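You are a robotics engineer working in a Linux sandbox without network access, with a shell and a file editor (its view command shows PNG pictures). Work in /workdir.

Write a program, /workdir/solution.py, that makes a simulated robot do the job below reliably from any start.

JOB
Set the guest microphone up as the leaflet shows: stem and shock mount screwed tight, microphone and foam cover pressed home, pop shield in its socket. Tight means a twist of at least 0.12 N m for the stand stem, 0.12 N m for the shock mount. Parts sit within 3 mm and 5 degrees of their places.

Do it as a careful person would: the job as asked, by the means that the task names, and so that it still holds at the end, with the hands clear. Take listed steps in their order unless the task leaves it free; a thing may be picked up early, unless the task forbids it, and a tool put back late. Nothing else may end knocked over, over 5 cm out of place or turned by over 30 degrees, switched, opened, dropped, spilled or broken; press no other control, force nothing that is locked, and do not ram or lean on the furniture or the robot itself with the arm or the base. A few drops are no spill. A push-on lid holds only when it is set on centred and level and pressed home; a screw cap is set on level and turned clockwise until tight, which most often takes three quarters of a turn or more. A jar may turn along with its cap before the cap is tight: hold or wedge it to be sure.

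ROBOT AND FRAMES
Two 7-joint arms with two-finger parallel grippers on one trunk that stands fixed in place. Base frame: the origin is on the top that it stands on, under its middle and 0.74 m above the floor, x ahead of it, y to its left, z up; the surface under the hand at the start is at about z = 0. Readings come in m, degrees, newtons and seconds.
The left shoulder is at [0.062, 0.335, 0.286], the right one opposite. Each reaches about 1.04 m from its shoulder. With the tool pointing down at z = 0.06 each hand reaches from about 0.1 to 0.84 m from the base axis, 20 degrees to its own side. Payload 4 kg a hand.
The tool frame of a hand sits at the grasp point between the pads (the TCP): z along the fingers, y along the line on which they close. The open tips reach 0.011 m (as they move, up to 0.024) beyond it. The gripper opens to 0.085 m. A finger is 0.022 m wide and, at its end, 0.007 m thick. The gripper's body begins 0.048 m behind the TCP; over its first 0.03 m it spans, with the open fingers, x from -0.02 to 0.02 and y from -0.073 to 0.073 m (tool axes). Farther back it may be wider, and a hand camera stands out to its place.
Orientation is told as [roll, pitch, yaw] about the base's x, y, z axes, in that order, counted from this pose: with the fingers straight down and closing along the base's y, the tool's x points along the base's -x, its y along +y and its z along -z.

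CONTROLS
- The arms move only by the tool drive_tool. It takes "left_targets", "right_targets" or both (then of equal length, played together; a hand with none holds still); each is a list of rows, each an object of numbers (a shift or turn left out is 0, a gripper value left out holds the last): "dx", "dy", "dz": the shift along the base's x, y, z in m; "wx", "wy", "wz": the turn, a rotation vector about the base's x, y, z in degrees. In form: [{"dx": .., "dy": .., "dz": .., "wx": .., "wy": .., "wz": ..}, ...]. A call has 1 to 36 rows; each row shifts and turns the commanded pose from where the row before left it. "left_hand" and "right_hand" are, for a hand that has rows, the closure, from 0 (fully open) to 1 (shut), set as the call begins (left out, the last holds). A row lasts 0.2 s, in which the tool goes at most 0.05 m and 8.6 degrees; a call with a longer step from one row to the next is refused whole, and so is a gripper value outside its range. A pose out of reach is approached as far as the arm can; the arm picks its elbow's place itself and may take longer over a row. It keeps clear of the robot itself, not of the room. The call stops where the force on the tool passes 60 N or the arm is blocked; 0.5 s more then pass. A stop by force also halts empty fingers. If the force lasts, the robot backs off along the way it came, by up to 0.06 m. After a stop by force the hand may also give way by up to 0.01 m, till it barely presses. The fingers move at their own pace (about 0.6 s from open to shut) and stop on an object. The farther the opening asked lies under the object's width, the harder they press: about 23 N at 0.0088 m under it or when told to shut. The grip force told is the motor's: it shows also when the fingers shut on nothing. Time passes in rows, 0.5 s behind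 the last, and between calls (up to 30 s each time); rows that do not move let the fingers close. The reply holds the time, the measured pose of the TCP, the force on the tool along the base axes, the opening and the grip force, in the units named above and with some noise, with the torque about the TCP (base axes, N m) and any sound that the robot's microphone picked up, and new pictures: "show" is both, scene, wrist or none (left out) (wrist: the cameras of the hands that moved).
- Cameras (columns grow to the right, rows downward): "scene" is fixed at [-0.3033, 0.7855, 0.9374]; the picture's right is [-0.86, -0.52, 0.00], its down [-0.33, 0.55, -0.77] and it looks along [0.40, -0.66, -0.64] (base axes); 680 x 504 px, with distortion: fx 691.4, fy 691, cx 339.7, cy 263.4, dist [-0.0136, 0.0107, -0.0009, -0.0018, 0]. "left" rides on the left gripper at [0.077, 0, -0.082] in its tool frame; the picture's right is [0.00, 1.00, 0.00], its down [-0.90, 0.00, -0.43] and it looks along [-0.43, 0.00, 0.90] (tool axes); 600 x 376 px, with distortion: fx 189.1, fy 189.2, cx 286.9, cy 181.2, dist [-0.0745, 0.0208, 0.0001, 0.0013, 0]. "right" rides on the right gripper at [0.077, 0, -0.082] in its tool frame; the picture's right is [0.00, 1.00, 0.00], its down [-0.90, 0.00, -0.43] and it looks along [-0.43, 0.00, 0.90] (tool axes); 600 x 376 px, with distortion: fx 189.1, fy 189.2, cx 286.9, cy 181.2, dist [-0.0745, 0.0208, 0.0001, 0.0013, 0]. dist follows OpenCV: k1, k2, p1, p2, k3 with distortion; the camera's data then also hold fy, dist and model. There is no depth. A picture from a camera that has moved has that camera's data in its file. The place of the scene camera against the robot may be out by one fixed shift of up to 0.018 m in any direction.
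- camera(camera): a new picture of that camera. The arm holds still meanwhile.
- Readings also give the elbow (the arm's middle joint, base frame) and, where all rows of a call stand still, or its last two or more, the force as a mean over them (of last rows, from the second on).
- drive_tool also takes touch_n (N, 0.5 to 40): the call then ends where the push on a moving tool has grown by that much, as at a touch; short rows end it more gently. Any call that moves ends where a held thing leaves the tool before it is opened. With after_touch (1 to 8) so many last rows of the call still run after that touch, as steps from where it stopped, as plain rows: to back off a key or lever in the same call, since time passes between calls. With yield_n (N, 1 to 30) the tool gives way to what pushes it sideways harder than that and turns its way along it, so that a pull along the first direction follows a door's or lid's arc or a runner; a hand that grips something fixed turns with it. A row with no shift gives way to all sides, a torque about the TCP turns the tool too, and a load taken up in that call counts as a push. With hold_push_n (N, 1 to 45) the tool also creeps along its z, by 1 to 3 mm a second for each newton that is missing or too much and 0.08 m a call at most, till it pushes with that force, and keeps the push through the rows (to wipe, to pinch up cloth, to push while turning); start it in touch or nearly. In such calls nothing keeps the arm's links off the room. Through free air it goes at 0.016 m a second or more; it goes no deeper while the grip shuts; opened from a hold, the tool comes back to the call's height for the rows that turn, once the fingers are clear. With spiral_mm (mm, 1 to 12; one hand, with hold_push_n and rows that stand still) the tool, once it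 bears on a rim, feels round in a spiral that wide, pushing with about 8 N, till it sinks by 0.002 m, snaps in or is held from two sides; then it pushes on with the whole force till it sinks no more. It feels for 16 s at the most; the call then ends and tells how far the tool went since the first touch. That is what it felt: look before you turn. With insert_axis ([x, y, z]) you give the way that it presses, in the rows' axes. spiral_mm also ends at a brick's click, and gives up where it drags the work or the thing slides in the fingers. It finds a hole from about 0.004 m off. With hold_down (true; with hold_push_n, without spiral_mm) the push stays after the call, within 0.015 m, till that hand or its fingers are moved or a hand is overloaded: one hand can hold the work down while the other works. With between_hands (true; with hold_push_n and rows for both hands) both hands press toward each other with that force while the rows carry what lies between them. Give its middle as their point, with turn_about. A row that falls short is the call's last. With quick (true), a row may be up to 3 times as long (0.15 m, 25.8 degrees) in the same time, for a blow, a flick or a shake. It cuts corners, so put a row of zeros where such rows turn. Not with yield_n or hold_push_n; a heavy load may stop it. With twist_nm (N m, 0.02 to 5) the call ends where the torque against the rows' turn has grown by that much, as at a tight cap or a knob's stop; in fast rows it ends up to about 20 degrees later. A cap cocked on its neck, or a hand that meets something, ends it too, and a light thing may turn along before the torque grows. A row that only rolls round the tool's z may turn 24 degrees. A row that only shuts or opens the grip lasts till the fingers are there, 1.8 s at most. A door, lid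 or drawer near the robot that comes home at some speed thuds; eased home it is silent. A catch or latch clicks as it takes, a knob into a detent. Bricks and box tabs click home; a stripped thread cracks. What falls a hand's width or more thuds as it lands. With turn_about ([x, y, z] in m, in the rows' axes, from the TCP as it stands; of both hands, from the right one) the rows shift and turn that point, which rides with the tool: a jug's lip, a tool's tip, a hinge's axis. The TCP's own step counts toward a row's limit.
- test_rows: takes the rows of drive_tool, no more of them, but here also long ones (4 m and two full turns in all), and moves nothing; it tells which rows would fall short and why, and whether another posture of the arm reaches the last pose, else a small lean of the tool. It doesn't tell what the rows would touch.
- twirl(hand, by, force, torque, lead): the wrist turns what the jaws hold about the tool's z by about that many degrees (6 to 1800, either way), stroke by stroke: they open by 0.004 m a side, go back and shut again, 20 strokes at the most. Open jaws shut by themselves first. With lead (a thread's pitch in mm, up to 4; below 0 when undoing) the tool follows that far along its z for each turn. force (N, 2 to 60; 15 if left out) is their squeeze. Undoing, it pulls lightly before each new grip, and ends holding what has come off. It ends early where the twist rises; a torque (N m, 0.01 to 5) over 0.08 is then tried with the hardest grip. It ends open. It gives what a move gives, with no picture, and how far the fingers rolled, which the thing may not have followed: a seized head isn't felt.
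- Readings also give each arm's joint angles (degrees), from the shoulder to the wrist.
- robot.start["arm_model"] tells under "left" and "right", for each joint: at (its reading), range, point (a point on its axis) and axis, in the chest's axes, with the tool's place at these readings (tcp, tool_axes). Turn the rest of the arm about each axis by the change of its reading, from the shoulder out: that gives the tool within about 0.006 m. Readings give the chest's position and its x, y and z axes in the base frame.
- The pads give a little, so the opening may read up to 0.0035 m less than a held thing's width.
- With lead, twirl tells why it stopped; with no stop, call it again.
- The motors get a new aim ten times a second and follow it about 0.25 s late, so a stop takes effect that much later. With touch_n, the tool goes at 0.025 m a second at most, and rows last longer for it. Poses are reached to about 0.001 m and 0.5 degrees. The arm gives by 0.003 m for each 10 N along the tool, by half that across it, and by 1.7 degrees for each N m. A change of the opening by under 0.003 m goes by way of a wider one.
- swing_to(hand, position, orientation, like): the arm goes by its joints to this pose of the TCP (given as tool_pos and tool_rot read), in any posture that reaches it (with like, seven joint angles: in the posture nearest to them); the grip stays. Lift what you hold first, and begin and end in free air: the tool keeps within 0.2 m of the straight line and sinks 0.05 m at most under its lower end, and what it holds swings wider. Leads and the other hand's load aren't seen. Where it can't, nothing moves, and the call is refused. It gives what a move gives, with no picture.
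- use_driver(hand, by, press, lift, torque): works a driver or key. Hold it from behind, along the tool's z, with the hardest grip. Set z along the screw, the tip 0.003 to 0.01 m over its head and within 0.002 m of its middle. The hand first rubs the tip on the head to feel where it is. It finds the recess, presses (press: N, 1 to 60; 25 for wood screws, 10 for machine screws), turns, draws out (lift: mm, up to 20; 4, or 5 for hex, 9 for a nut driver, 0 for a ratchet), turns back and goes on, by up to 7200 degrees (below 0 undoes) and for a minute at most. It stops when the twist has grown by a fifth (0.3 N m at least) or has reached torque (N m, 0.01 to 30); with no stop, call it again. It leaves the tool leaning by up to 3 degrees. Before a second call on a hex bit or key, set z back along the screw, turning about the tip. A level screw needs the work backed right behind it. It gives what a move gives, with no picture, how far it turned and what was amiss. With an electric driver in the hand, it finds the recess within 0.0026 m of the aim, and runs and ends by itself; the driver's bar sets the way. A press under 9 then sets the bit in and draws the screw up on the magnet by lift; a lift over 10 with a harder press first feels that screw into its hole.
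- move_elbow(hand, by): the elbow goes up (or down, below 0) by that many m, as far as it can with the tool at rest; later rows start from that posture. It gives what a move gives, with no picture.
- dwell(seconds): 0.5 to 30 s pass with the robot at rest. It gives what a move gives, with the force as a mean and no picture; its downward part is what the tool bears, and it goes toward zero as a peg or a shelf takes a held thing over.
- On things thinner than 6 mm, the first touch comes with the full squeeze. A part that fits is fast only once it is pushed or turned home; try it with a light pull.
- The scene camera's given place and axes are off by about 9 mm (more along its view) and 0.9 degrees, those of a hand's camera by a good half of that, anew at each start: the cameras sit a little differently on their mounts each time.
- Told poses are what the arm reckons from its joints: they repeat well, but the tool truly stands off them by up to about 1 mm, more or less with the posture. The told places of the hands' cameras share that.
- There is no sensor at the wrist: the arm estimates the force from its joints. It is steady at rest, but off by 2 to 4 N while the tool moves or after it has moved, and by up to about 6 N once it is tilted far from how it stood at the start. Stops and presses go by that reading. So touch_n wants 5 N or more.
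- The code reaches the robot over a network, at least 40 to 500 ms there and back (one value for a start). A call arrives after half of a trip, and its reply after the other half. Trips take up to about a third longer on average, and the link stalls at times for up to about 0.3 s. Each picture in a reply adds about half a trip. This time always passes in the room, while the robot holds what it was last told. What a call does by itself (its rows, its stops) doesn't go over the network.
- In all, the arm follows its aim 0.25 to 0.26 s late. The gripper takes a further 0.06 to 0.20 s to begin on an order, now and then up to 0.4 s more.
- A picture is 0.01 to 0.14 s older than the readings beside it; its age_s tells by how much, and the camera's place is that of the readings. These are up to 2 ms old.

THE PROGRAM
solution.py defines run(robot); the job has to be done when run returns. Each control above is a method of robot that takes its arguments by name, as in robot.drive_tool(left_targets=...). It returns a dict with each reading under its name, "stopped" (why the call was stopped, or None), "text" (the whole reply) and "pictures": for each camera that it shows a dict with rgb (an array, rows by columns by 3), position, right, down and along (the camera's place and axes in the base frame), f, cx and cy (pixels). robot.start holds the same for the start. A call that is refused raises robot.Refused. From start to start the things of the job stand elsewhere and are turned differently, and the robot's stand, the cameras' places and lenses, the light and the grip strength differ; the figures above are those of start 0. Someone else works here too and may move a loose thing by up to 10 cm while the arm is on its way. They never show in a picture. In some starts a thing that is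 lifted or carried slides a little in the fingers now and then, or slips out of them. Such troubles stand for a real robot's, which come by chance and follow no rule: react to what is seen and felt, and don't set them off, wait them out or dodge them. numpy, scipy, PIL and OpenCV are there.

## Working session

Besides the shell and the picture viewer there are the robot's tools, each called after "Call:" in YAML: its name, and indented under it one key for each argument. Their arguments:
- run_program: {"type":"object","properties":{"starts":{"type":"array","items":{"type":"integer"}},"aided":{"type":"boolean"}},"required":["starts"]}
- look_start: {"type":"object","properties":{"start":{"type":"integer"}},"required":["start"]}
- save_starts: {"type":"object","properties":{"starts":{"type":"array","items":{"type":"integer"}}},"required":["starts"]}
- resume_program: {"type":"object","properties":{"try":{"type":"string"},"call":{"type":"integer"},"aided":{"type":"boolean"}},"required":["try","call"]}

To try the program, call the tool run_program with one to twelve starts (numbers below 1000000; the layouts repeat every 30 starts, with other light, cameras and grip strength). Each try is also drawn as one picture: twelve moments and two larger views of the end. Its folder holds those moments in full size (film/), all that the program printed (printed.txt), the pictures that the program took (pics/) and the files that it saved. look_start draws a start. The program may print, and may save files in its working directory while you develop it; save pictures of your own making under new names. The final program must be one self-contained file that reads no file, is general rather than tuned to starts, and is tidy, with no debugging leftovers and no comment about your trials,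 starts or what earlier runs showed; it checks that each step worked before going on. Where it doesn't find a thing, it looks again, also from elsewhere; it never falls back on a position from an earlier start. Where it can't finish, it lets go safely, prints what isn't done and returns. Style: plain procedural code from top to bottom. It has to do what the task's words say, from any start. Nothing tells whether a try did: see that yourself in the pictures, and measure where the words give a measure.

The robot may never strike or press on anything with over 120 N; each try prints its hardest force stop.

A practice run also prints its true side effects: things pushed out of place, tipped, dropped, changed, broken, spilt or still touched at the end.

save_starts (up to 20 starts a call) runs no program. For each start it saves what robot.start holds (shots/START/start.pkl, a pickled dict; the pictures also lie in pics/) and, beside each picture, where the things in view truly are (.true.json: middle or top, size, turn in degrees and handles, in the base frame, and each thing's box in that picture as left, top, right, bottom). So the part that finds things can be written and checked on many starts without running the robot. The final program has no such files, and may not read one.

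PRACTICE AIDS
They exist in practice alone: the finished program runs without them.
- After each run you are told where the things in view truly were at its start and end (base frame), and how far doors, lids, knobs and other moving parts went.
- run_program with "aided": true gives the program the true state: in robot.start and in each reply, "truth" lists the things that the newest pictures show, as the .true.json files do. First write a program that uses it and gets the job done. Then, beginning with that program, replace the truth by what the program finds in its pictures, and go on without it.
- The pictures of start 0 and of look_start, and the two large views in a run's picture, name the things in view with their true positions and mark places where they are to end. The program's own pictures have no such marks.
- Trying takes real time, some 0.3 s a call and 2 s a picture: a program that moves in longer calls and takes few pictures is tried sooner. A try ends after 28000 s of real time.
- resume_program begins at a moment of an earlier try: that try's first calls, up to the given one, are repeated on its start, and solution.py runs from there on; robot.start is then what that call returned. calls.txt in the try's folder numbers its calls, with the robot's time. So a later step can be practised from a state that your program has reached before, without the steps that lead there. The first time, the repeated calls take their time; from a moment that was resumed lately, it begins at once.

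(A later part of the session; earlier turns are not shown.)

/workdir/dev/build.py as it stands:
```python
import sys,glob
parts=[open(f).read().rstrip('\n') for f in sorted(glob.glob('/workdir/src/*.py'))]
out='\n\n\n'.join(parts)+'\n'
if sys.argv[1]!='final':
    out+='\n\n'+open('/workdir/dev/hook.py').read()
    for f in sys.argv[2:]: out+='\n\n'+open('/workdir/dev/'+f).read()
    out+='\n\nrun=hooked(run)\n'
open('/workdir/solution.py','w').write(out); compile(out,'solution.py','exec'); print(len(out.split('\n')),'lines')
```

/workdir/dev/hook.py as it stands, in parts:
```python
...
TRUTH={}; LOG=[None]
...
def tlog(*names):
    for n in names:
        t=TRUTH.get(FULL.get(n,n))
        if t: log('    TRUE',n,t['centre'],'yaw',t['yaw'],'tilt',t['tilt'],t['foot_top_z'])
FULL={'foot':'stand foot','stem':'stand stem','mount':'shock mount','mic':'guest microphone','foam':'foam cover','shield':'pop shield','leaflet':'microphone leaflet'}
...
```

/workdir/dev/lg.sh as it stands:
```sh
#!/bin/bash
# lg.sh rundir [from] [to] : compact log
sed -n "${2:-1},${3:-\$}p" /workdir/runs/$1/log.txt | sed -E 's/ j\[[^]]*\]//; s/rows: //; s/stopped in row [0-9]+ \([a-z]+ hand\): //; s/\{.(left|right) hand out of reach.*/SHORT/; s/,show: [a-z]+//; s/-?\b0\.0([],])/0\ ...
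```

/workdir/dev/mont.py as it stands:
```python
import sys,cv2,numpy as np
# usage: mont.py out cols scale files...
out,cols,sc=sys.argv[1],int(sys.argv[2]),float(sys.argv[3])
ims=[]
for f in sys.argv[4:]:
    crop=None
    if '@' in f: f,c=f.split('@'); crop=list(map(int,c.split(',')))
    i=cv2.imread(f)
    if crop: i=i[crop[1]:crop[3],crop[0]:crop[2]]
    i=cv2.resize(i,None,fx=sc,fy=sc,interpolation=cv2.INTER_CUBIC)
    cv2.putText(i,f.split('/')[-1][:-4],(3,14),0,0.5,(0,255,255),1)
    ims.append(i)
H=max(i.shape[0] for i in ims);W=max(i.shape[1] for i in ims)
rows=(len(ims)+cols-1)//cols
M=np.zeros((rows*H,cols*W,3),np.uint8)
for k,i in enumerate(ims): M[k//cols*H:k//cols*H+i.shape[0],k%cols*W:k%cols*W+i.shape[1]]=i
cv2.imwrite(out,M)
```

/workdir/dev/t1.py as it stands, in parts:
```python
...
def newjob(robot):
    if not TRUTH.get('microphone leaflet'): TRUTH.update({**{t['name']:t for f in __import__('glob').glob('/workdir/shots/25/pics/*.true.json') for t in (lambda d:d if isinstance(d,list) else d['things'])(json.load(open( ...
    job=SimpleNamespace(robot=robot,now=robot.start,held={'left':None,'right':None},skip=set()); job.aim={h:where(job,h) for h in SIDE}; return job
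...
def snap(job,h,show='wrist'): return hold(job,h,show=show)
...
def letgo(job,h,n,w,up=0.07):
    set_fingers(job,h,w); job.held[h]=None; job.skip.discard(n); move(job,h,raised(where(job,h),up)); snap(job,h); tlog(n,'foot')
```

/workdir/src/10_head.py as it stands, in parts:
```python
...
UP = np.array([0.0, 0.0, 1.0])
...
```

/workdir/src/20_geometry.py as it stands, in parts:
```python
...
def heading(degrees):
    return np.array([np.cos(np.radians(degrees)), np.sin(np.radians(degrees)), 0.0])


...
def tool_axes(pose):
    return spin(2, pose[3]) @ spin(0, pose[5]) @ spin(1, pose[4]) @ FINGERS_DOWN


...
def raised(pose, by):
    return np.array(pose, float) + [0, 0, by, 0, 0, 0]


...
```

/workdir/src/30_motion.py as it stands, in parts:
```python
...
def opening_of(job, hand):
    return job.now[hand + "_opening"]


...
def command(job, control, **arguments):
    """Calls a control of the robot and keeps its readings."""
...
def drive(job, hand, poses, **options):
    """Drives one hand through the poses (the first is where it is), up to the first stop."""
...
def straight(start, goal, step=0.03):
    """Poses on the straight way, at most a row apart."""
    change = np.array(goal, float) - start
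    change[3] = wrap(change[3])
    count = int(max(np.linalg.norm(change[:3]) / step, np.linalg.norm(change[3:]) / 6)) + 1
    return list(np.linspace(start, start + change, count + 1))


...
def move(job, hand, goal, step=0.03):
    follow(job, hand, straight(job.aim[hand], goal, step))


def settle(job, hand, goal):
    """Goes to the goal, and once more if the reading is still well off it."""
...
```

```bash
cd /workdir; dev/lg.sh 013_start25 | awk 'NR>14'
```

```text
13 [396.3] drive r {(2,[0,0,0,0,0,0]),right_hand: 1.0} -> p[.2576,-.1625,.0339] r[0,-.2,-89.9] F[-2.2,1.8,-.3] M[-.28,-.39,-.01] o0.0537  
14 [397.9] drive r {(5,[0,0,.04,0,0,0])} -> p[.2578,-.1626,.0746] r[0,-.2,-89.9] F[-2.0,.5,-1.8] M[-.13,-.31,.02] o0.0537  
15 [398.7] drive r {(1,[0,0,0,0,0,0])} -> p[.2573,-.1625,.0743] r[0,-.2,-89.9] F[-1.9,.8,-1.7] M[-.16,-.28,.01] o0.0537  
    TRUE foam [.258, -.163, .067] yaw -106.0 tilt 0 [.04, .094]
17 [402.2] drive r {(13,[-.0365,.1243,.197,0,0,0])} -> p[.221,-.0375,.2713] r[.2,0,-89.9] F[-1.1,1.0,.6] M[-.14,-.26,.03] o0.0537  
18 [403.0] drive r {(1,[0,0,0,0,0,0])} -> p[.2212,-.0379,.2713] r[.2,0,-90.0] F[-.6,1.5,.4] M[-.25,-.24,0] o0.0537  
19 [403.9] drive r {(1,[-.0007,-.0008,-.0003,0,.2,0])} -> p[.2205,-.0385,.2712] r[.2,0,-90.0] F[-.6,1.1,.1] M[-.24,-.22,-.09] o0.0537  
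20 [404.7] drive r {(1,[0,0,0,0,0,0])} -> p[.2205,-.0385,.2712] r[.2,0,-90.0] F[-.4,1.0,0] M[-.22,-.21,-.07] o0.0537  
    TRUE mic [.221, -.039, .164] yaw 89.0 tilt 0 [.107, .222]
    TRUE foam [.22, -.039, .272] yaw -105.0 tilt 0 [.244, .299]
21 [406.0] drive r {(3,[0,0,-.005,0,0,0])} -> p[.2202,-.0389,.2666] r[.2,0,-89.9] F[-.3,1.1,-.1] M[-.22,-.07,.03] o0.0537  
    TRUE foam [.22, -.039, .266] yaw -105.0 tilt 0 [.239, .294]
22 [407.3] drive r {(3,[0,0,-.005,0,0,0])} -> p[.2201,-.039,.2609] r[.2,0,-90.0] F[-1.7,.6,.1] M[-.12,-.29,.01] o0.0537  
23 [408.5] drive r {(3,[0,0,-.005,0,0,0])} -> p[.2203,-.0387,.2566] r[.2,0,-89.9] F[-1.1,1.2,-.2] M[-.24,-.28,-.08] o0.0537  
24 [409.7] drive r {(3,[0,0,-.005,0,0,0])} -> p[.2205,-.0389,.2511] r[.2,0,-90.0] F[-.8,.9,-.3] M[-.1,-.28,.05] o0.0537  
    TRUE foam [.221, -.039, .251] yaw -105.0 tilt 0 [.224, .278]
25 [411.0] drive r {(3,[0,0,-.005,0,0,0])} -> p[.2206,-.0389,.2465] r[.2,0,-90.0] F[-2.6,.8,-.1] M[-.06,-.48,.11] o0.0537  
26 [412.2] drive r {(3,[0,0,-.005,0,0,0])} -> p[.2206,-.0388,.2411] r[.2,0,-90.0] F[-2.4,1.9,.1] M[-.26,-.43,.04] o0.0537  
27 [413.5] drive r {(3,[0,0,-.005,0,0,0])} -> p[.2203,-.039,.236] r[.2,0,-89.9] F[-2.0,.7,-.4] M[-.15,-.33,.01] o0.0537  
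    TRUE foam [.221, -.039, .236] yaw -105.0 tilt 0 [.209, .264]
28 [414.8] drive r {(3,[0,0,-.005,0,0,0])} -> p[.2204,-.0389,.2309] r[.2,0,-89.9] F[-.9,.8,-.4] M[-.06,-.18,.01] o0.0537  
29 [416.0] drive r {(3,[0,0,-.005,0,0,0])} -> p[.2205,-.0387,.2261] r[.2,0,-90.0] F[-1.8,1.4,0] M[-.22,-.24,-.07] o0.0537  
30 [417.2] drive r {(3,[0,0,-.005,0,0,0])} -> p[.22,-.0393,.2211] r[.2,0,-89.9] F[-1.1,1.9,.6] M[-.2,-.15,-.05] o0.0537  
    TRUE foam [.22, -.039, .221] yaw -105.0 tilt 0 [.194, .249]
31 [418.5] drive r {(3,[0,0,-.005,0,0,0])} -> p[.2202,-.039,.216] r[.2,0,-89.9] F[-.8,1.3,-.8] M[-.15,-.29,-.01] o0.0537  
32 [419.7] drive r {(3,[0,0,-.005,0,0,0])} -> p[.2204,-.0388,.2111] r[.2,0,-89.9] F[-1.9,.9,-.5] M[-.12,-.3,.07] o0.0537  
33 [420.9] drive r {(3,[0,0,-.005,0,0,0])} -> p[.2203,-.0387,.2086] r[.3,-.1,-90.0] F[-1.0,.2,6.1] M[-.24,-.14,-.04] o0.0537  {'heard': 'snap'}
    TRUE foam [.22, -.039, .209] yaw -105.0 tilt 0 [.182, .236]
34 [422.2] drive r {(3,[0,0,-.005,0,0,0])} -> p[.2207,-.0384,.2085] r[.2,0,-89.9] F[-3.1,-1.2,17.8] M[-.4,-.01,-.02] o0.0537  
35 [423.0] drive r {(1,[0,0,0,0,0,0])} -> p[.2207,-.0383,.2085] r[.2,.1,-90.0] F[-3.2,-.2,17.4] M[-.4,-.13,.02] o0.0537  
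    TRUE mic [.221, -.039, .164] yaw 89.0 tilt 0 [.106, .222]
    TRUE foam [.221, -.039, .209] yaw -105.0 tilt 0 [.182, .236]
36 [425.0] drive r {(2,[0,0,0,0,0,0]),right_hand: .0} -> p[.2206,-.0383,.2086] r[.1,0,-90.0] F[-2.2,1.6,0] M[-.32,-.43,.05] o0.0853  
37 [426.4] drive r {(4,[.0001,.0004,.0976,0,-.1,0])} -> p[.2196,-.039,.2993] r[.2,.1,-90.1] F[-.3,1.3,-1.1] M[-.2,-.08,-.06] o0.0853  
38 [427.2] drive r {(1,[0,0,0,0,0,0])} -> p[.2196,-.0388,.2989] r[.1,0,-90.0] F[-.5,1.3,-.9] M[-.22,-.17,-.04] o0.0853  
    TRUE foam [.221, -.039, .209] yaw -105.0 tilt 0 [.182, .236]
    TRUE foot [.223, -.039, .019] yaw -7.0 tilt 0 [0, .038]
39 [428.7] drive r {(2,[0,0,0,0,0,0]),right_hand: .412} -> p[.2197,-.0388,.2988] r[.1,0,-90.0] F[-.4,1.0,-.6] M[-.18,-.15,-.04] o0.05  
41 [434.5] drive r {(25,[.0584,-.3127,-.0056,.1,0,-124.0])} -> p[.2784,-.3512,.2931] r[0,-.3,146.2] F[-.2,1.3,.2] M[-.06,-.04,.06] o0.05  
42 [435.3] drive r {(1,[0,0,0,0,0,0])} -> p[.2783,-.3515,.2932] r[-.1,-.2,146.2] F[-.4,1.4,-.1] M[-.1,-.07,.01] o0.05  
    TRUE shield [.279, -.351, .128] yaw -124.0 tilt 0 [.013, .243]
43 [436.2] drive r {(1,[0,0,0,0,0,0])} -> p[.2783,-.3515,.2932] r[-.1,-.2,146.2] F[-.5,1.5,-.3] M[-.11,-.1,.03] o0.05  
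44 [438.0] drive r {(6,[0,0,-.078,0,0,0])} -> p[.2791,-.3514,.2146] r[-.1,-.3,146.3] F[-1.5,.7,-1.5] M[-.02,-.25,.03] o0.05  
45 [439.6] drive r {(2,[0,0,0,0,0,0]),right_hand: 1.0} -> p[.2789,-.3514,.2148] r[-.1,-.2,146.2] F[-1.5,.8,-1.4] M[-.11,-.25,.02] o0.01  
46 [441.2] drive r {(5,[0,0,.04,0,0,0])} -> p[.2787,-.3513,.2552] r[-.1,-.2,146.2] F[-1.0,.6,-2.2] M[-.12,-.12,-.08] o0.01  
47 [442.0] drive r {(1,[0,0,0,0,0,0])} -> p[.2787,-.3513,.255] r[-.1,-.2,146.2] F[-1.0,.5,-1.6] M[-.13,-.11,-.02] o0.01  
    TRUE shield [.279, -.351, .168] yaw -124.0 tilt 0 [.053, .283]
49 [447.0] drive r {(20,[.0011,.305,.01,0,0,117.0])} -> p[.2794,-.0463,.2656] r[-.1,.1,-97.0] F[0,2.2,.4] M[-.34,-.11,-.04] o0.01  
50 [447.8] drive r {(1,[0,0,0,0,0,0])} -> p[.2794,-.0462,.2655] r[-.1,.1,-97.0] F[-.7,2.2,.4] M[-.32,-.22,-.02] o0.01  
51 [448.8] drive r {(1,[.0007,.0002,-.0005,-.1,-.1,0])} -> p[.2803,-.0459,.2646] r[0,.1,-97.0] F[-.8,2.4,-.5] M[-.39,-.21,.01] o0.01  
52 [449.6] drive r {(1,[0,0,0,0,0,0])} -> p[.2804,-.0459,.2647] r[-.1,.1,-97.0] F[-.9,2.4,-.6] M[-.36,-.24,.02] o0.01  
    TRUE shield [.281, -.046, .178] yaw -7.0 tilt 0 [.063, .293]
    TRUE foot [.223, -.039, .019] yaw -7.0 tilt 0 [0, .038]
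```

```bash
cd /workdir
cat > dev/t2.py <<'E'
def run(robot):
    job=newjob(robot); h='right'; command(job,'camera',camera='scene')
    move(job,h,raised(job.aim[h],-0.02))
    for k in range(16):
        drive(job,h,[job.aim[h]]+[raised(job.aim[h],-0.004)]*3,show='wrist' if k%2==0 else 'none'); tlog('shield') if k%2==0 else 0
        if job.now['right_contact_force'][2]>12: break
    snap(job,h,'both'); tlog('shield','foot')
    letgo(job,h,'shield',0.04,0.09)
E
python dev/build.py dev t1.py t2.py; ls runs/013_start25/pics/*.png | tail -8; python dev/mont.py /tmp/a.png 3 1 runs/012_start25/pics/{084,089}_right.png runs/013_start25/pics/{115,120,142,152}_right.png
```

```text
455 lines
runs/013_start25/pics/155_right.png
runs/013_start25/pics/157_right.png
runs/013_start25/pics/157_scene.png
runs/013_start25/pics/160_right.png
runs/013_start25/pics/164_right.png
runs/013_start25/pics/169_right.png
runs/013_start25/pics/175_right.png
runs/013_start25/pics/175_scene.png[ WARN:0@0.010] global loadsave.cpp:275 findDecoder imread_('runs/012_start25/pics/084_right.png'): can't open/read file: check file path/integrity
Traceback (most recent call last):
  File "/workdir/dev/mont.py", line 10, in <module>
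    i=cv2.resize(i,None,fx=sc,fy=sc,interpolation=cv2.INTER_CUBIC)
cv2.error: OpenCV(4.12.0) /io/opencv/modules/imgproc/src/resize.cpp:4208: error: (-215:Assertion failed) !ssize.empty() in function 'resize'
```

Call:
resume_program:
  try: "013_start25"
  call: 152
  aided: true

```text
start 25: the program ran to its end; ended at 468 s after 16 calls; force stops 0; side effects: none; picture: runs/014_start25/film.png
truly, at the start (base frame, m): stand foot middle [0.224, -0.04, 0.019], turned -6.0 degrees; pop shield middle [0.279, -0.351, 0.128], turned -124.0 degrees; stand stem middle [0.343, 0.333, 0.036], turned 146.0 degrees; shock mount middle [0.304, 0.166, 0.024], turned 135.0 degrees; guest microphone middle [0.371, -0.341, 0.058], turned 0.0 degrees; foam cover middle [0.257, -0.163, 0.027], turned -106.0 degrees; microphone leaflet middle [0.57, -0.119, 0.133], turned -90.0 degrees; peg board middle [0.245, 0.229, 0.011], turned -89.0 degrees; parts block middle [0.306, -0.309, 0.019], turned -124.0 degrees
truly, at the end (base frame, m): stand foot middle [0.223, -0.039, 0.019], turned -7.0 degrees; pop shield middle [0.282, -0.046, 0.127], turned -7.0 degrees; stand stem middle [0.221, -0.039, 0.062], turned 145.0 degrees; shock mount middle [0.221, -0.039, 0.11], turned 134.0 degrees; guest microphone middle [0.221, -0.039, 0.164], turned 89.0 degrees; foam cover middle [0.221, -0.039, 0.209], turned -106.0 degrees; microphone leaflet middle [0.57, -0.119, 0.133], turned -90.0 degrees; parts block middle [0.306, -0.309, 0.019], turned -124.0 degrees; peg board middle [0.245, 0.229, 0.011], turned -89.0 degrees
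```

```bash
cd /workdir; dev/lg.sh 014_start25; ls runs/012_start25/pics/*right.png runs/013_start25/pics/*right.png | xargs -n1 basename | tr '\n' ' '
```

```text
1 camera {'camera': 'scene'} 
2 [450.4] drive r {(1,[0,0,-.02,0,0,0])} -> p[.2802,-.046,.2441] r[.1,0,-97.0] F[-2.0,.3,-1.0] M[-.09,-.31,-.06] o0.01  
3 [451.7] drive r {(3,[0,0,-.004,0,0,0])} -> p[.2804,-.0462,.2404] r[.1,0,-97.0] F[-1.0,.8,-1.7] M[-.13,-.15,-.03] o0.01  
    TRUE shield [.281, -.046, .153] yaw -7.0 tilt 0 [.038, .268]
4 [452.9] drive r {(3,[0,0,-.004,0,0,0])} -> p[.2806,-.0462,.2365] r[.2,-.1,-97.0] F[1.0,.5,-1.9] M[-.16,.04,-.02] o0.01  
5 [454.2] drive r {(3,[0,0,-.004,0,0,0])} -> p[.2805,-.0462,.236] r[.3,0,-97.0] F[1.0,-.1,4.0] M[-.25,0,.02] o0.01  
    TRUE shield [.281, -.046, .149] yaw -7.0 tilt 0 [.034, .264]
6 [455.7] drive r {(3,[0,0,-.004,0,0,0])} -> p[.2806,-.0463,.2283] r[.2,-.1,-97.0] F[1.0,0,-1.4] M[-.09,-.14,0] o0.01  
7 [456.9] drive r {(3,[0,0,-.004,0,0,0])} -> p[.2805,-.0465,.225] r[.2,-.1,-97.0] F[1.3,.2,-.8] M[-.01,-.09,.02] o0.01  
    TRUE shield [.281, -.047, .138] yaw -7.0 tilt 0 [.023, .253]
8 [458.1] drive r {(3,[0,0,-.004,0,0,0])} -> p[.2807,-.0461,.2204] r[.2,0,-97.0] F[.5,.5,-.8] M[-.04,-.1,.09] o0.01  
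9 [459.4] drive r {(3,[0,0,-.004,0,0,0])} -> p[.2811,-.0465,.2169] r[.2,-.1,-97.0] F[-.3,-.2,-.5] M[-.08,-.12,.08] o0.01  
    TRUE shield [.281, -.047, .13] yaw -7.0 tilt 0 [.015, .245]
10 [460.7] drive r {(3,[0,0,-.004,0,0,0])} -> p[.281,-.0463,.214] r[.1,-.1,-97.0] F[-1.7,.6,4.2] M[-.25,-.32,.04] o0.01  
11 [461.9] drive r {(3,[0,0,-.004,0,0,0])} -> p[.2805,-.0456,.214] r[.3,-.3,-96.9] F[-2.4,-.2,11.6] M[-.41,-.44,.04] o0.01  
    TRUE shield [.281, -.046, .127] yaw -7.0 tilt 0 [.012, .242]
12 [463.1] drive r {(3,[0,0,-.004,0,0,0])} -> p[.2811,-.0449,.2141] r[.3,-.2,-96.9] F[-2.9,-.5,18.6] M[-.43,-.37,.09] o0.01  
13 [464.0] drive r {(1,[0,0,0,0,0,0])} -> p[.2811,-.0448,.2141] r[.3,-.1,-96.9] F[-2.9,-.5,19.3] M[-.45,-.31,.08] o0.01  
    TRUE shield [.282, -.046, .127] yaw -7.0 tilt 0 [.012, .242]
    TRUE foot [.223, -.039, .019] yaw -7.0 tilt 0 [0, .038]
14 [465.9] drive r {(2,[0,0,0,0,0,0]),right_hand: .529} -> p[.2813,-.045,.2141] r[.2,0,-97.0] F[-1.8,1.7,-1.1] M[-.23,-.29,.06] o0.04  
15 [467.4] drive r {(4,[.0014,.0013,.099,0,-.1,0])} -> p[.2818,-.0446,.304] r[.3,.1,-97.0] F[-.3,2.1,-1.9] M[-.34,-.07,.05] o0.04  
16 [468.2] drive r {(1,[0,0,0,0,0,0])} -> p[.2817,-.0447,.3032] r[.2,0,-97.0] F[-.4,2.2,-2.0] M[-.42,-.14,.07] o0.04  
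    TRUE shield [.282, -.046, .127] yaw -7.0 tilt 0 [.012, .242]
    TRUE foot [.223, -.039, .019] yaw -7.0 tilt 0 [0, .038]
095_right.png 101_right.png 107_right.png 108_right.png 111_right.png 114_right.png 117_right.png 118_right.png 121_right.png 125_right.png 130_right.png 136_right.png 142_right.png 143_right.png 146_right.png 149_right.png 152_right.png 155_right.png 157_right.png 160_right.png 164_right.png 169_right.png 175_right.png 
```

```bash
cd /workdir
python dev/mont.py /tmp/a.png 3 1 runs/012_start25/pics/{095,101,107}_right.png runs/013_start25/pics/{125,136,142,160,164,175}_right.png; python dev/mont.py /tmp/b.png 3 3 runs/012_start25/pics/107_right.png@200,90,400,290  runs/013_start25/pics/{142,175}_right.png@200,90,400,290 runs/011_start25/pics/0{15,29,59}_left.png@200,90,400,290 2>&1 | tail -1; ls runs/011_start25/pics/*left.png | xargs -n1 basename | tr '\n' ' '
```

```text
TypeError: 'NoneType' object is not subscriptable
000_left.png 018_left.png 028_left.png 035_left.png 038_left.png 041_left.png 044_left.png 047_left.png 053_left.png 064_left.png 070_left.png 073_left.png 076_left.png 079_left.png 082_left.png 
```

View /tmp/a.png

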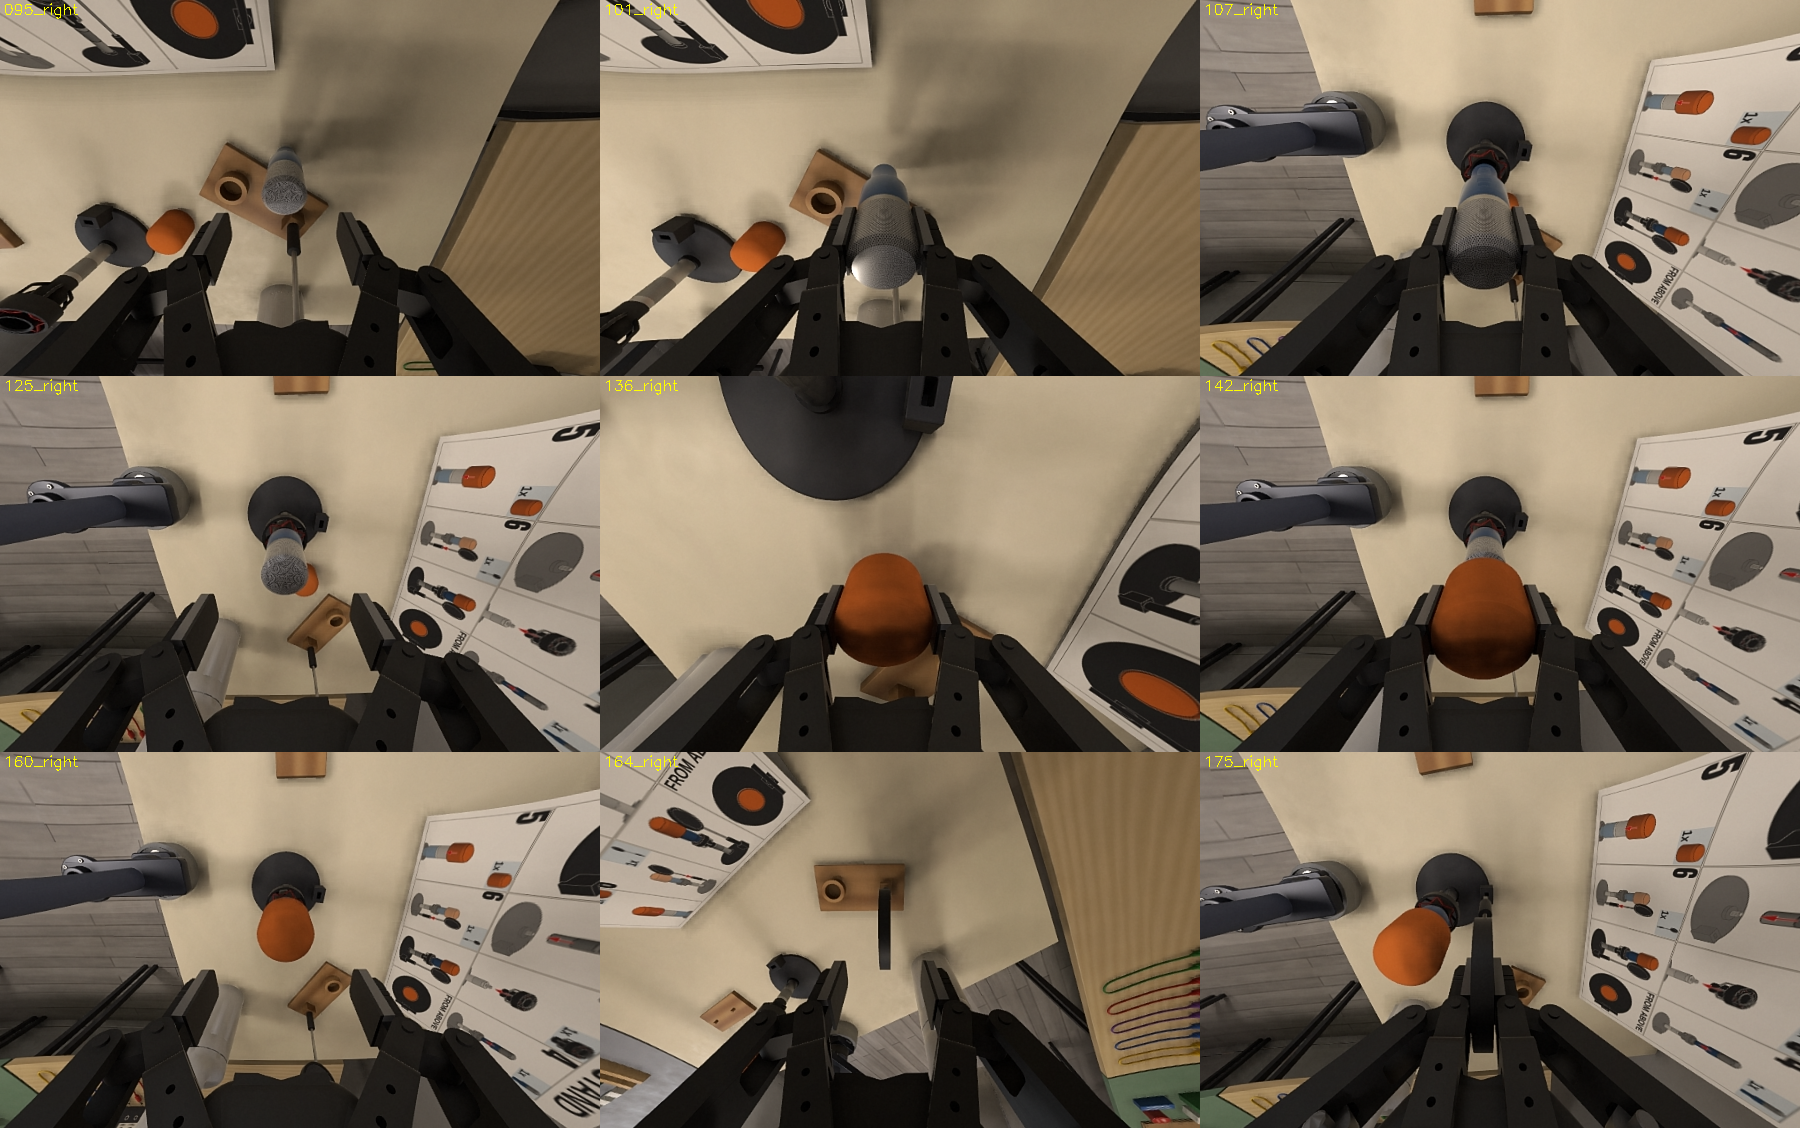

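```bash
cd /workdir; cat > dev/t2.py <<'E'
def run(robot):
    job=newjob(robot); h='right'; command(job,'camera',camera='scene'); g=job.aim[h].copy(); n='mic' if opening_of(job,h)<0.045 else 'foam'
    drop=0.03
    if opening_of(job,h)<0.02: n='shield'; g[2]-=0.02; g[:2]+=0.001*heading(-7)[:2]; drop=0.02
    if n=='foam': g[2]-=0.01
    A=tool_axes(g); out=[]
    offs=[(0,1.5),(0,-1.5),(1.5,0),(-1.5,0),(0,2.5),(0,-2.5),(2.5,0),(-2.5,0),(0,4),(0,-4),(4,0),(-4,0)]
    for ox,oy in offs:
        a=g.copy(); a[:3]+=A@[ox/1000,oy/1000,0]; settle(job,h,a); command(job,'camera',camera='scene'); t0=dict(TRUTH[FULL[n]])
        r=drive(job,h,straight(a,raised(a,-drop),0.003),touch_n=6); command(job,'camera',camera='scene'); t=TRUTH[FULL[n]]
        print(n,(ox,oy),'stop' if r['stopped'] else 'in',t0['centre'][:2],t['centre'][:2],t['foot_top_z'][0],'tilt',t0['tilt'],t['tilt'],TRUTH['stand foot']['centre'][:2])
        move(job,h,a,0.01)
E
python dev/build.py dev t1.py t2.py
```

```text
459 lines
```

Call:
resume_program:
  try: "013_start25"
  call: 152
  aided: true

```text
start 25: the program ran to its end; ended at 501 s after 68 calls; force stops 0; side effects: gm shield is still touched; picture: runs/015_start25/film.png
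truly, at the start (base frame, m): stand foot middle [0.224, -0.04, 0.019], turned -6.0 degrees; pop shield middle [0.279, -0.351, 0.128], turned -124.0 degrees; stand stem middle [0.343, 0.333, 0.036], turned 146.0 degrees; shock mount middle [0.304, 0.166, 0.024], turned 135.0 degrees; guest microphone middle [0.371, -0.341, 0.058], turned 0.0 degrees; foam cover middle [0.257, -0.163, 0.027], turned -106.0 degrees; microphone leaflet middle [0.57, -0.119, 0.133], turned -90.0 degrees; peg board middle [0.245, 0.229, 0.011], turned -89.0 degrees; parts block middle [0.306, -0.309, 0.019], turned -124.0 degrees
truly, at the end (base frame, m): stand foot middle [0.223, -0.039, 0.019], turned -7.0 degrees; pop shield middle [0.281, -0.051, 0.158], turned -7.0 degrees; stand stem middle [0.221, -0.039, 0.062], turned 145.0 degrees; shock mount middle [0.221, -0.039, 0.11], turned 134.0 degrees; guest microphone middle [0.221, -0.039, 0.164], turned 89.0 degrees; foam cover middle [0.221, -0.039, 0.209], turned -106.0 degrees; microphone leaflet middle [0.57, -0.119, 0.133], turned -90.0 degrees; parts block middle [0.306, -0.309, 0.019], turned -124.0 degrees; peg board middle [0.245, 0.229, 0.011], turned -89.0 degrees
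shield (0, 1.5) stop [0.283, -0.046] [0.283, -0.046] 0.034 tilt 0 0 [0.223, -0.039]
shield (0, -1.5) stop [0.28, -0.046] [0.281, -0.046] 0.034 tilt 1 1 [0.223, -0.039]
shield (1.5, 0) stop [0.28, -0.045] [0.281, -0.045] 0.035 tilt 0 0 [0.223, -0.039]
shield (-1.5, 0) in [0.28, -0.048] [0.281, -0.048] 0.022 tilt 0 1 [0.223, -0.039]
shield (0, 2.5) in [0.283, -0.047] [0.283, -0.047] 0.023 tilt 0 0 [0.223, -0.039]
shield (0, -2.5) stop [0.279, -0.046] [0.279, -0.046] 0.036 tilt 0 0 [0.223, -0.039]
shield (2.5, 0) stop [0.282, -0.043] [0.283, -0.043] 0.036 tilt 0 0 [0.223, -0.039]
shield (-2.5, 0) in [0.281, -0.049] [0.282, -0.048] 0.023 tilt 0 0 [0.223, -0.039]
shield (0, 4) stop [0.285, -0.047] [0.285, -0.046] 0.036 tilt 0 1 [0.223, -0.039]
shield (0, -4) stop [0.276, -0.046] [0.276, -0.045] 0.036 tilt 0 0 [0.223, -0.039]
shield (4, 0) stop [0.281, -0.042] [0.282, -0.043] 0.036 tilt 1 0 [0.223, -0.039]
shield (-4, 0) stop [0.281, -0.051] [0.281, -0.05] 0.036 tilt 0 0 [0.223, -0.039]
```

Call:
resume_program:
  try: "013_start25"
  call: 120
  aided: true

```text
start 25: the program ran to its end; ended at 462 s after 67 calls; force stops 0; side effects: gm cover is still touched; picture: runs/016_start25/film.png
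truly, at the start (base frame, m): stand foot middle [0.224, -0.04, 0.019], turned -6.0 degrees; pop shield middle [0.279, -0.351, 0.128], turned -124.0 degrees; stand stem middle [0.343, 0.333, 0.036], turned 146.0 degrees; shock mount middle [0.304, 0.166, 0.024], turned 135.0 degrees; guest microphone middle [0.371, -0.341, 0.058], turned 0.0 degrees; foam cover middle [0.257, -0.163, 0.027], turned -106.0 degrees; microphone leaflet middle [0.57, -0.119, 0.133], turned -90.0 degrees; peg board middle [0.245, 0.229, 0.011], turned -89.0 degrees; parts block middle [0.306, -0.309, 0.019], turned -124.0 degrees
truly, at the end (base frame, m): stand foot middle [0.223, -0.039, 0.019], turned -7.0 degrees; pop shield middle [0.279, -0.351, 0.128], turned -124.0 degrees; stand stem middle [0.221, -0.039, 0.062], turned 145.0 degrees; shock mount middle [0.221, -0.039, 0.11], turned 134.0 degrees; guest microphone middle [0.221, -0.039, 0.164], turned 89.0 degrees; foam cover middle [0.22, -0.043, 0.254], turned -106.0 degrees; peg board middle [0.245, 0.229, 0.011], turned -89.0 degrees; parts block middle [0.306, -0.309, 0.019], turned -124.0 degrees; microphone leaflet middle [0.57, -0.119, 0.133], turned -90.0 degrees
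foam (0, 1.5) in [0.222, -0.04] [0.221, -0.039] 0.197 tilt 0 0 [0.223, -0.039]
foam (0, -1.5) stop [0.219, -0.039] [0.22, -0.039] 0.215 tilt 1 1 [0.223, -0.039]
foam (1.5, 0) stop [0.22, -0.037] [0.22, -0.038] 0.216 tilt 0 0 [0.223, -0.039]
foam (-1.5, 0) in [0.22, -0.04] [0.22, -0.04] 0.197 tilt 1 1 [0.223, -0.039]
foam (0, 2.5) stop [0.223, -0.038] [0.222, -0.039] 0.216 tilt 1 1 [0.223, -0.039]
foam (0, -2.5) stop [0.218, -0.039] [0.219, -0.039] 0.216 tilt 0 1 [0.223, -0.039]
foam (2.5, 0) stop [0.22, -0.037] [0.221, -0.037] 0.217 tilt 1 0 [0.223, -0.039]
foam (-2.5, 0) stop [0.221, -0.042] [0.221, -0.041] 0.215 tilt 0 1 [0.223, -0.039]
foam (0, 4) stop [0.224, -0.039] [0.225, -0.039] 0.219 tilt 1 0 [0.223, -0.039]
foam (0, -4) stop [0.217, -0.039] [0.218, -0.039] 0.216 tilt 1 1 [0.223, -0.039]
foam (4, 0) stop [0.221, -0.036] [0.221, -0.035] 0.219 tilt 1 0 [0.223, -0.039]
foam (-4, 0) stop [0.221, -0.043] [0.22, -0.043] 0.218 tilt 1 1 [0.223, -0.039]
```

Call:
resume_program:
  try: "012_start25"
  call: 89
  aided: true

```text
start 25: the program ran to its end; ended at 423 s after 64 calls; force stops 0; side effects: gm mic is still touched; picture: runs/017_start25/film.png
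truly, at the start (base frame, m): stand foot middle [0.224, -0.04, 0.019], turned -6.0 degrees; pop shield middle [0.279, -0.351, 0.128], turned -124.0 degrees; stand stem middle [0.343, 0.333, 0.036], turned 146.0 degrees; shock mount middle [0.304, 0.166, 0.024], turned 135.0 degrees; guest microphone middle [0.371, -0.341, 0.058], turned 0.0 degrees; foam cover middle [0.257, -0.163, 0.027], turned -106.0 degrees; microphone leaflet middle [0.57, -0.119, 0.133], turned -90.0 degrees; peg board middle [0.245, 0.229, 0.011], turned -89.0 degrees; parts block middle [0.306, -0.309, 0.019], turned -124.0 degrees
truly, at the end (base frame, m): stand foot middle [0.223, -0.039, 0.019], turned -7.0 degrees; pop shield middle [0.279, -0.351, 0.128], turned -124.0 degrees; stand stem middle [0.221, -0.039, 0.062], turned 145.0 degrees; shock mount middle [0.221, -0.039, 0.11], turned 134.0 degrees; guest microphone middle [0.22, -0.043, 0.2], turned 90.0 degrees; foam cover middle [0.257, -0.163, 0.027], turned -106.0 degrees; peg board middle [0.245, 0.229, 0.011], turned -89.0 degrees; parts block middle [0.306, -0.309, 0.019], turned -124.0 degrees; microphone leaflet middle [0.57, -0.119, 0.133], turned -90.0 degrees
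mic (0, 1.5) stop [0.222, -0.039] [0.222, -0.039] 0.133 tilt 0 0 [0.223, -0.039]
mic (0, -1.5) in [0.219, -0.039] [0.22, -0.039] 0.112 tilt 1 1 [0.223, -0.039]
mic (1.5, 0) in [0.22, -0.038] [0.22, -0.038] 0.112 tilt 1 1 [0.223, -0.039]
mic (-1.5, 0) in [0.221, -0.04] [0.22, -0.039] 0.113 tilt 0 0 [0.223, -0.039]
mic (0, 2.5) stop [0.223, -0.038] [0.222, -0.038] 0.133 tilt 0 0 [0.223, -0.039]
mic (0, -2.5) stop [0.218, -0.038] [0.22, -0.038] 0.132 tilt 0 1 [0.223, -0.039]
mic (2.5, 0) stop [0.22, -0.036] [0.22, -0.035] 0.134 tilt 1 1 [0.223, -0.039]
mic (-2.5, 0) in [0.22, -0.041] [0.221, -0.04] 0.113 tilt 0 1 [0.223, -0.039]
mic (0, 4) stop [0.225, -0.038] [0.225, -0.038] 0.134 tilt 1 0 [0.223, -0.039]
mic (0, -4) stop [0.217, -0.039] [0.217, -0.039] 0.134 tilt 0 0 [0.223, -0.039]
mic (4, 0) stop [0.22, -0.034] [0.221, -0.034] 0.134 tilt 0 0 [0.223, -0.039]
mic (-4, 0) stop [0.22, -0.042] [0.22, -0.043] 0.134 tilt 0 1 [0.223, -0.039]
```

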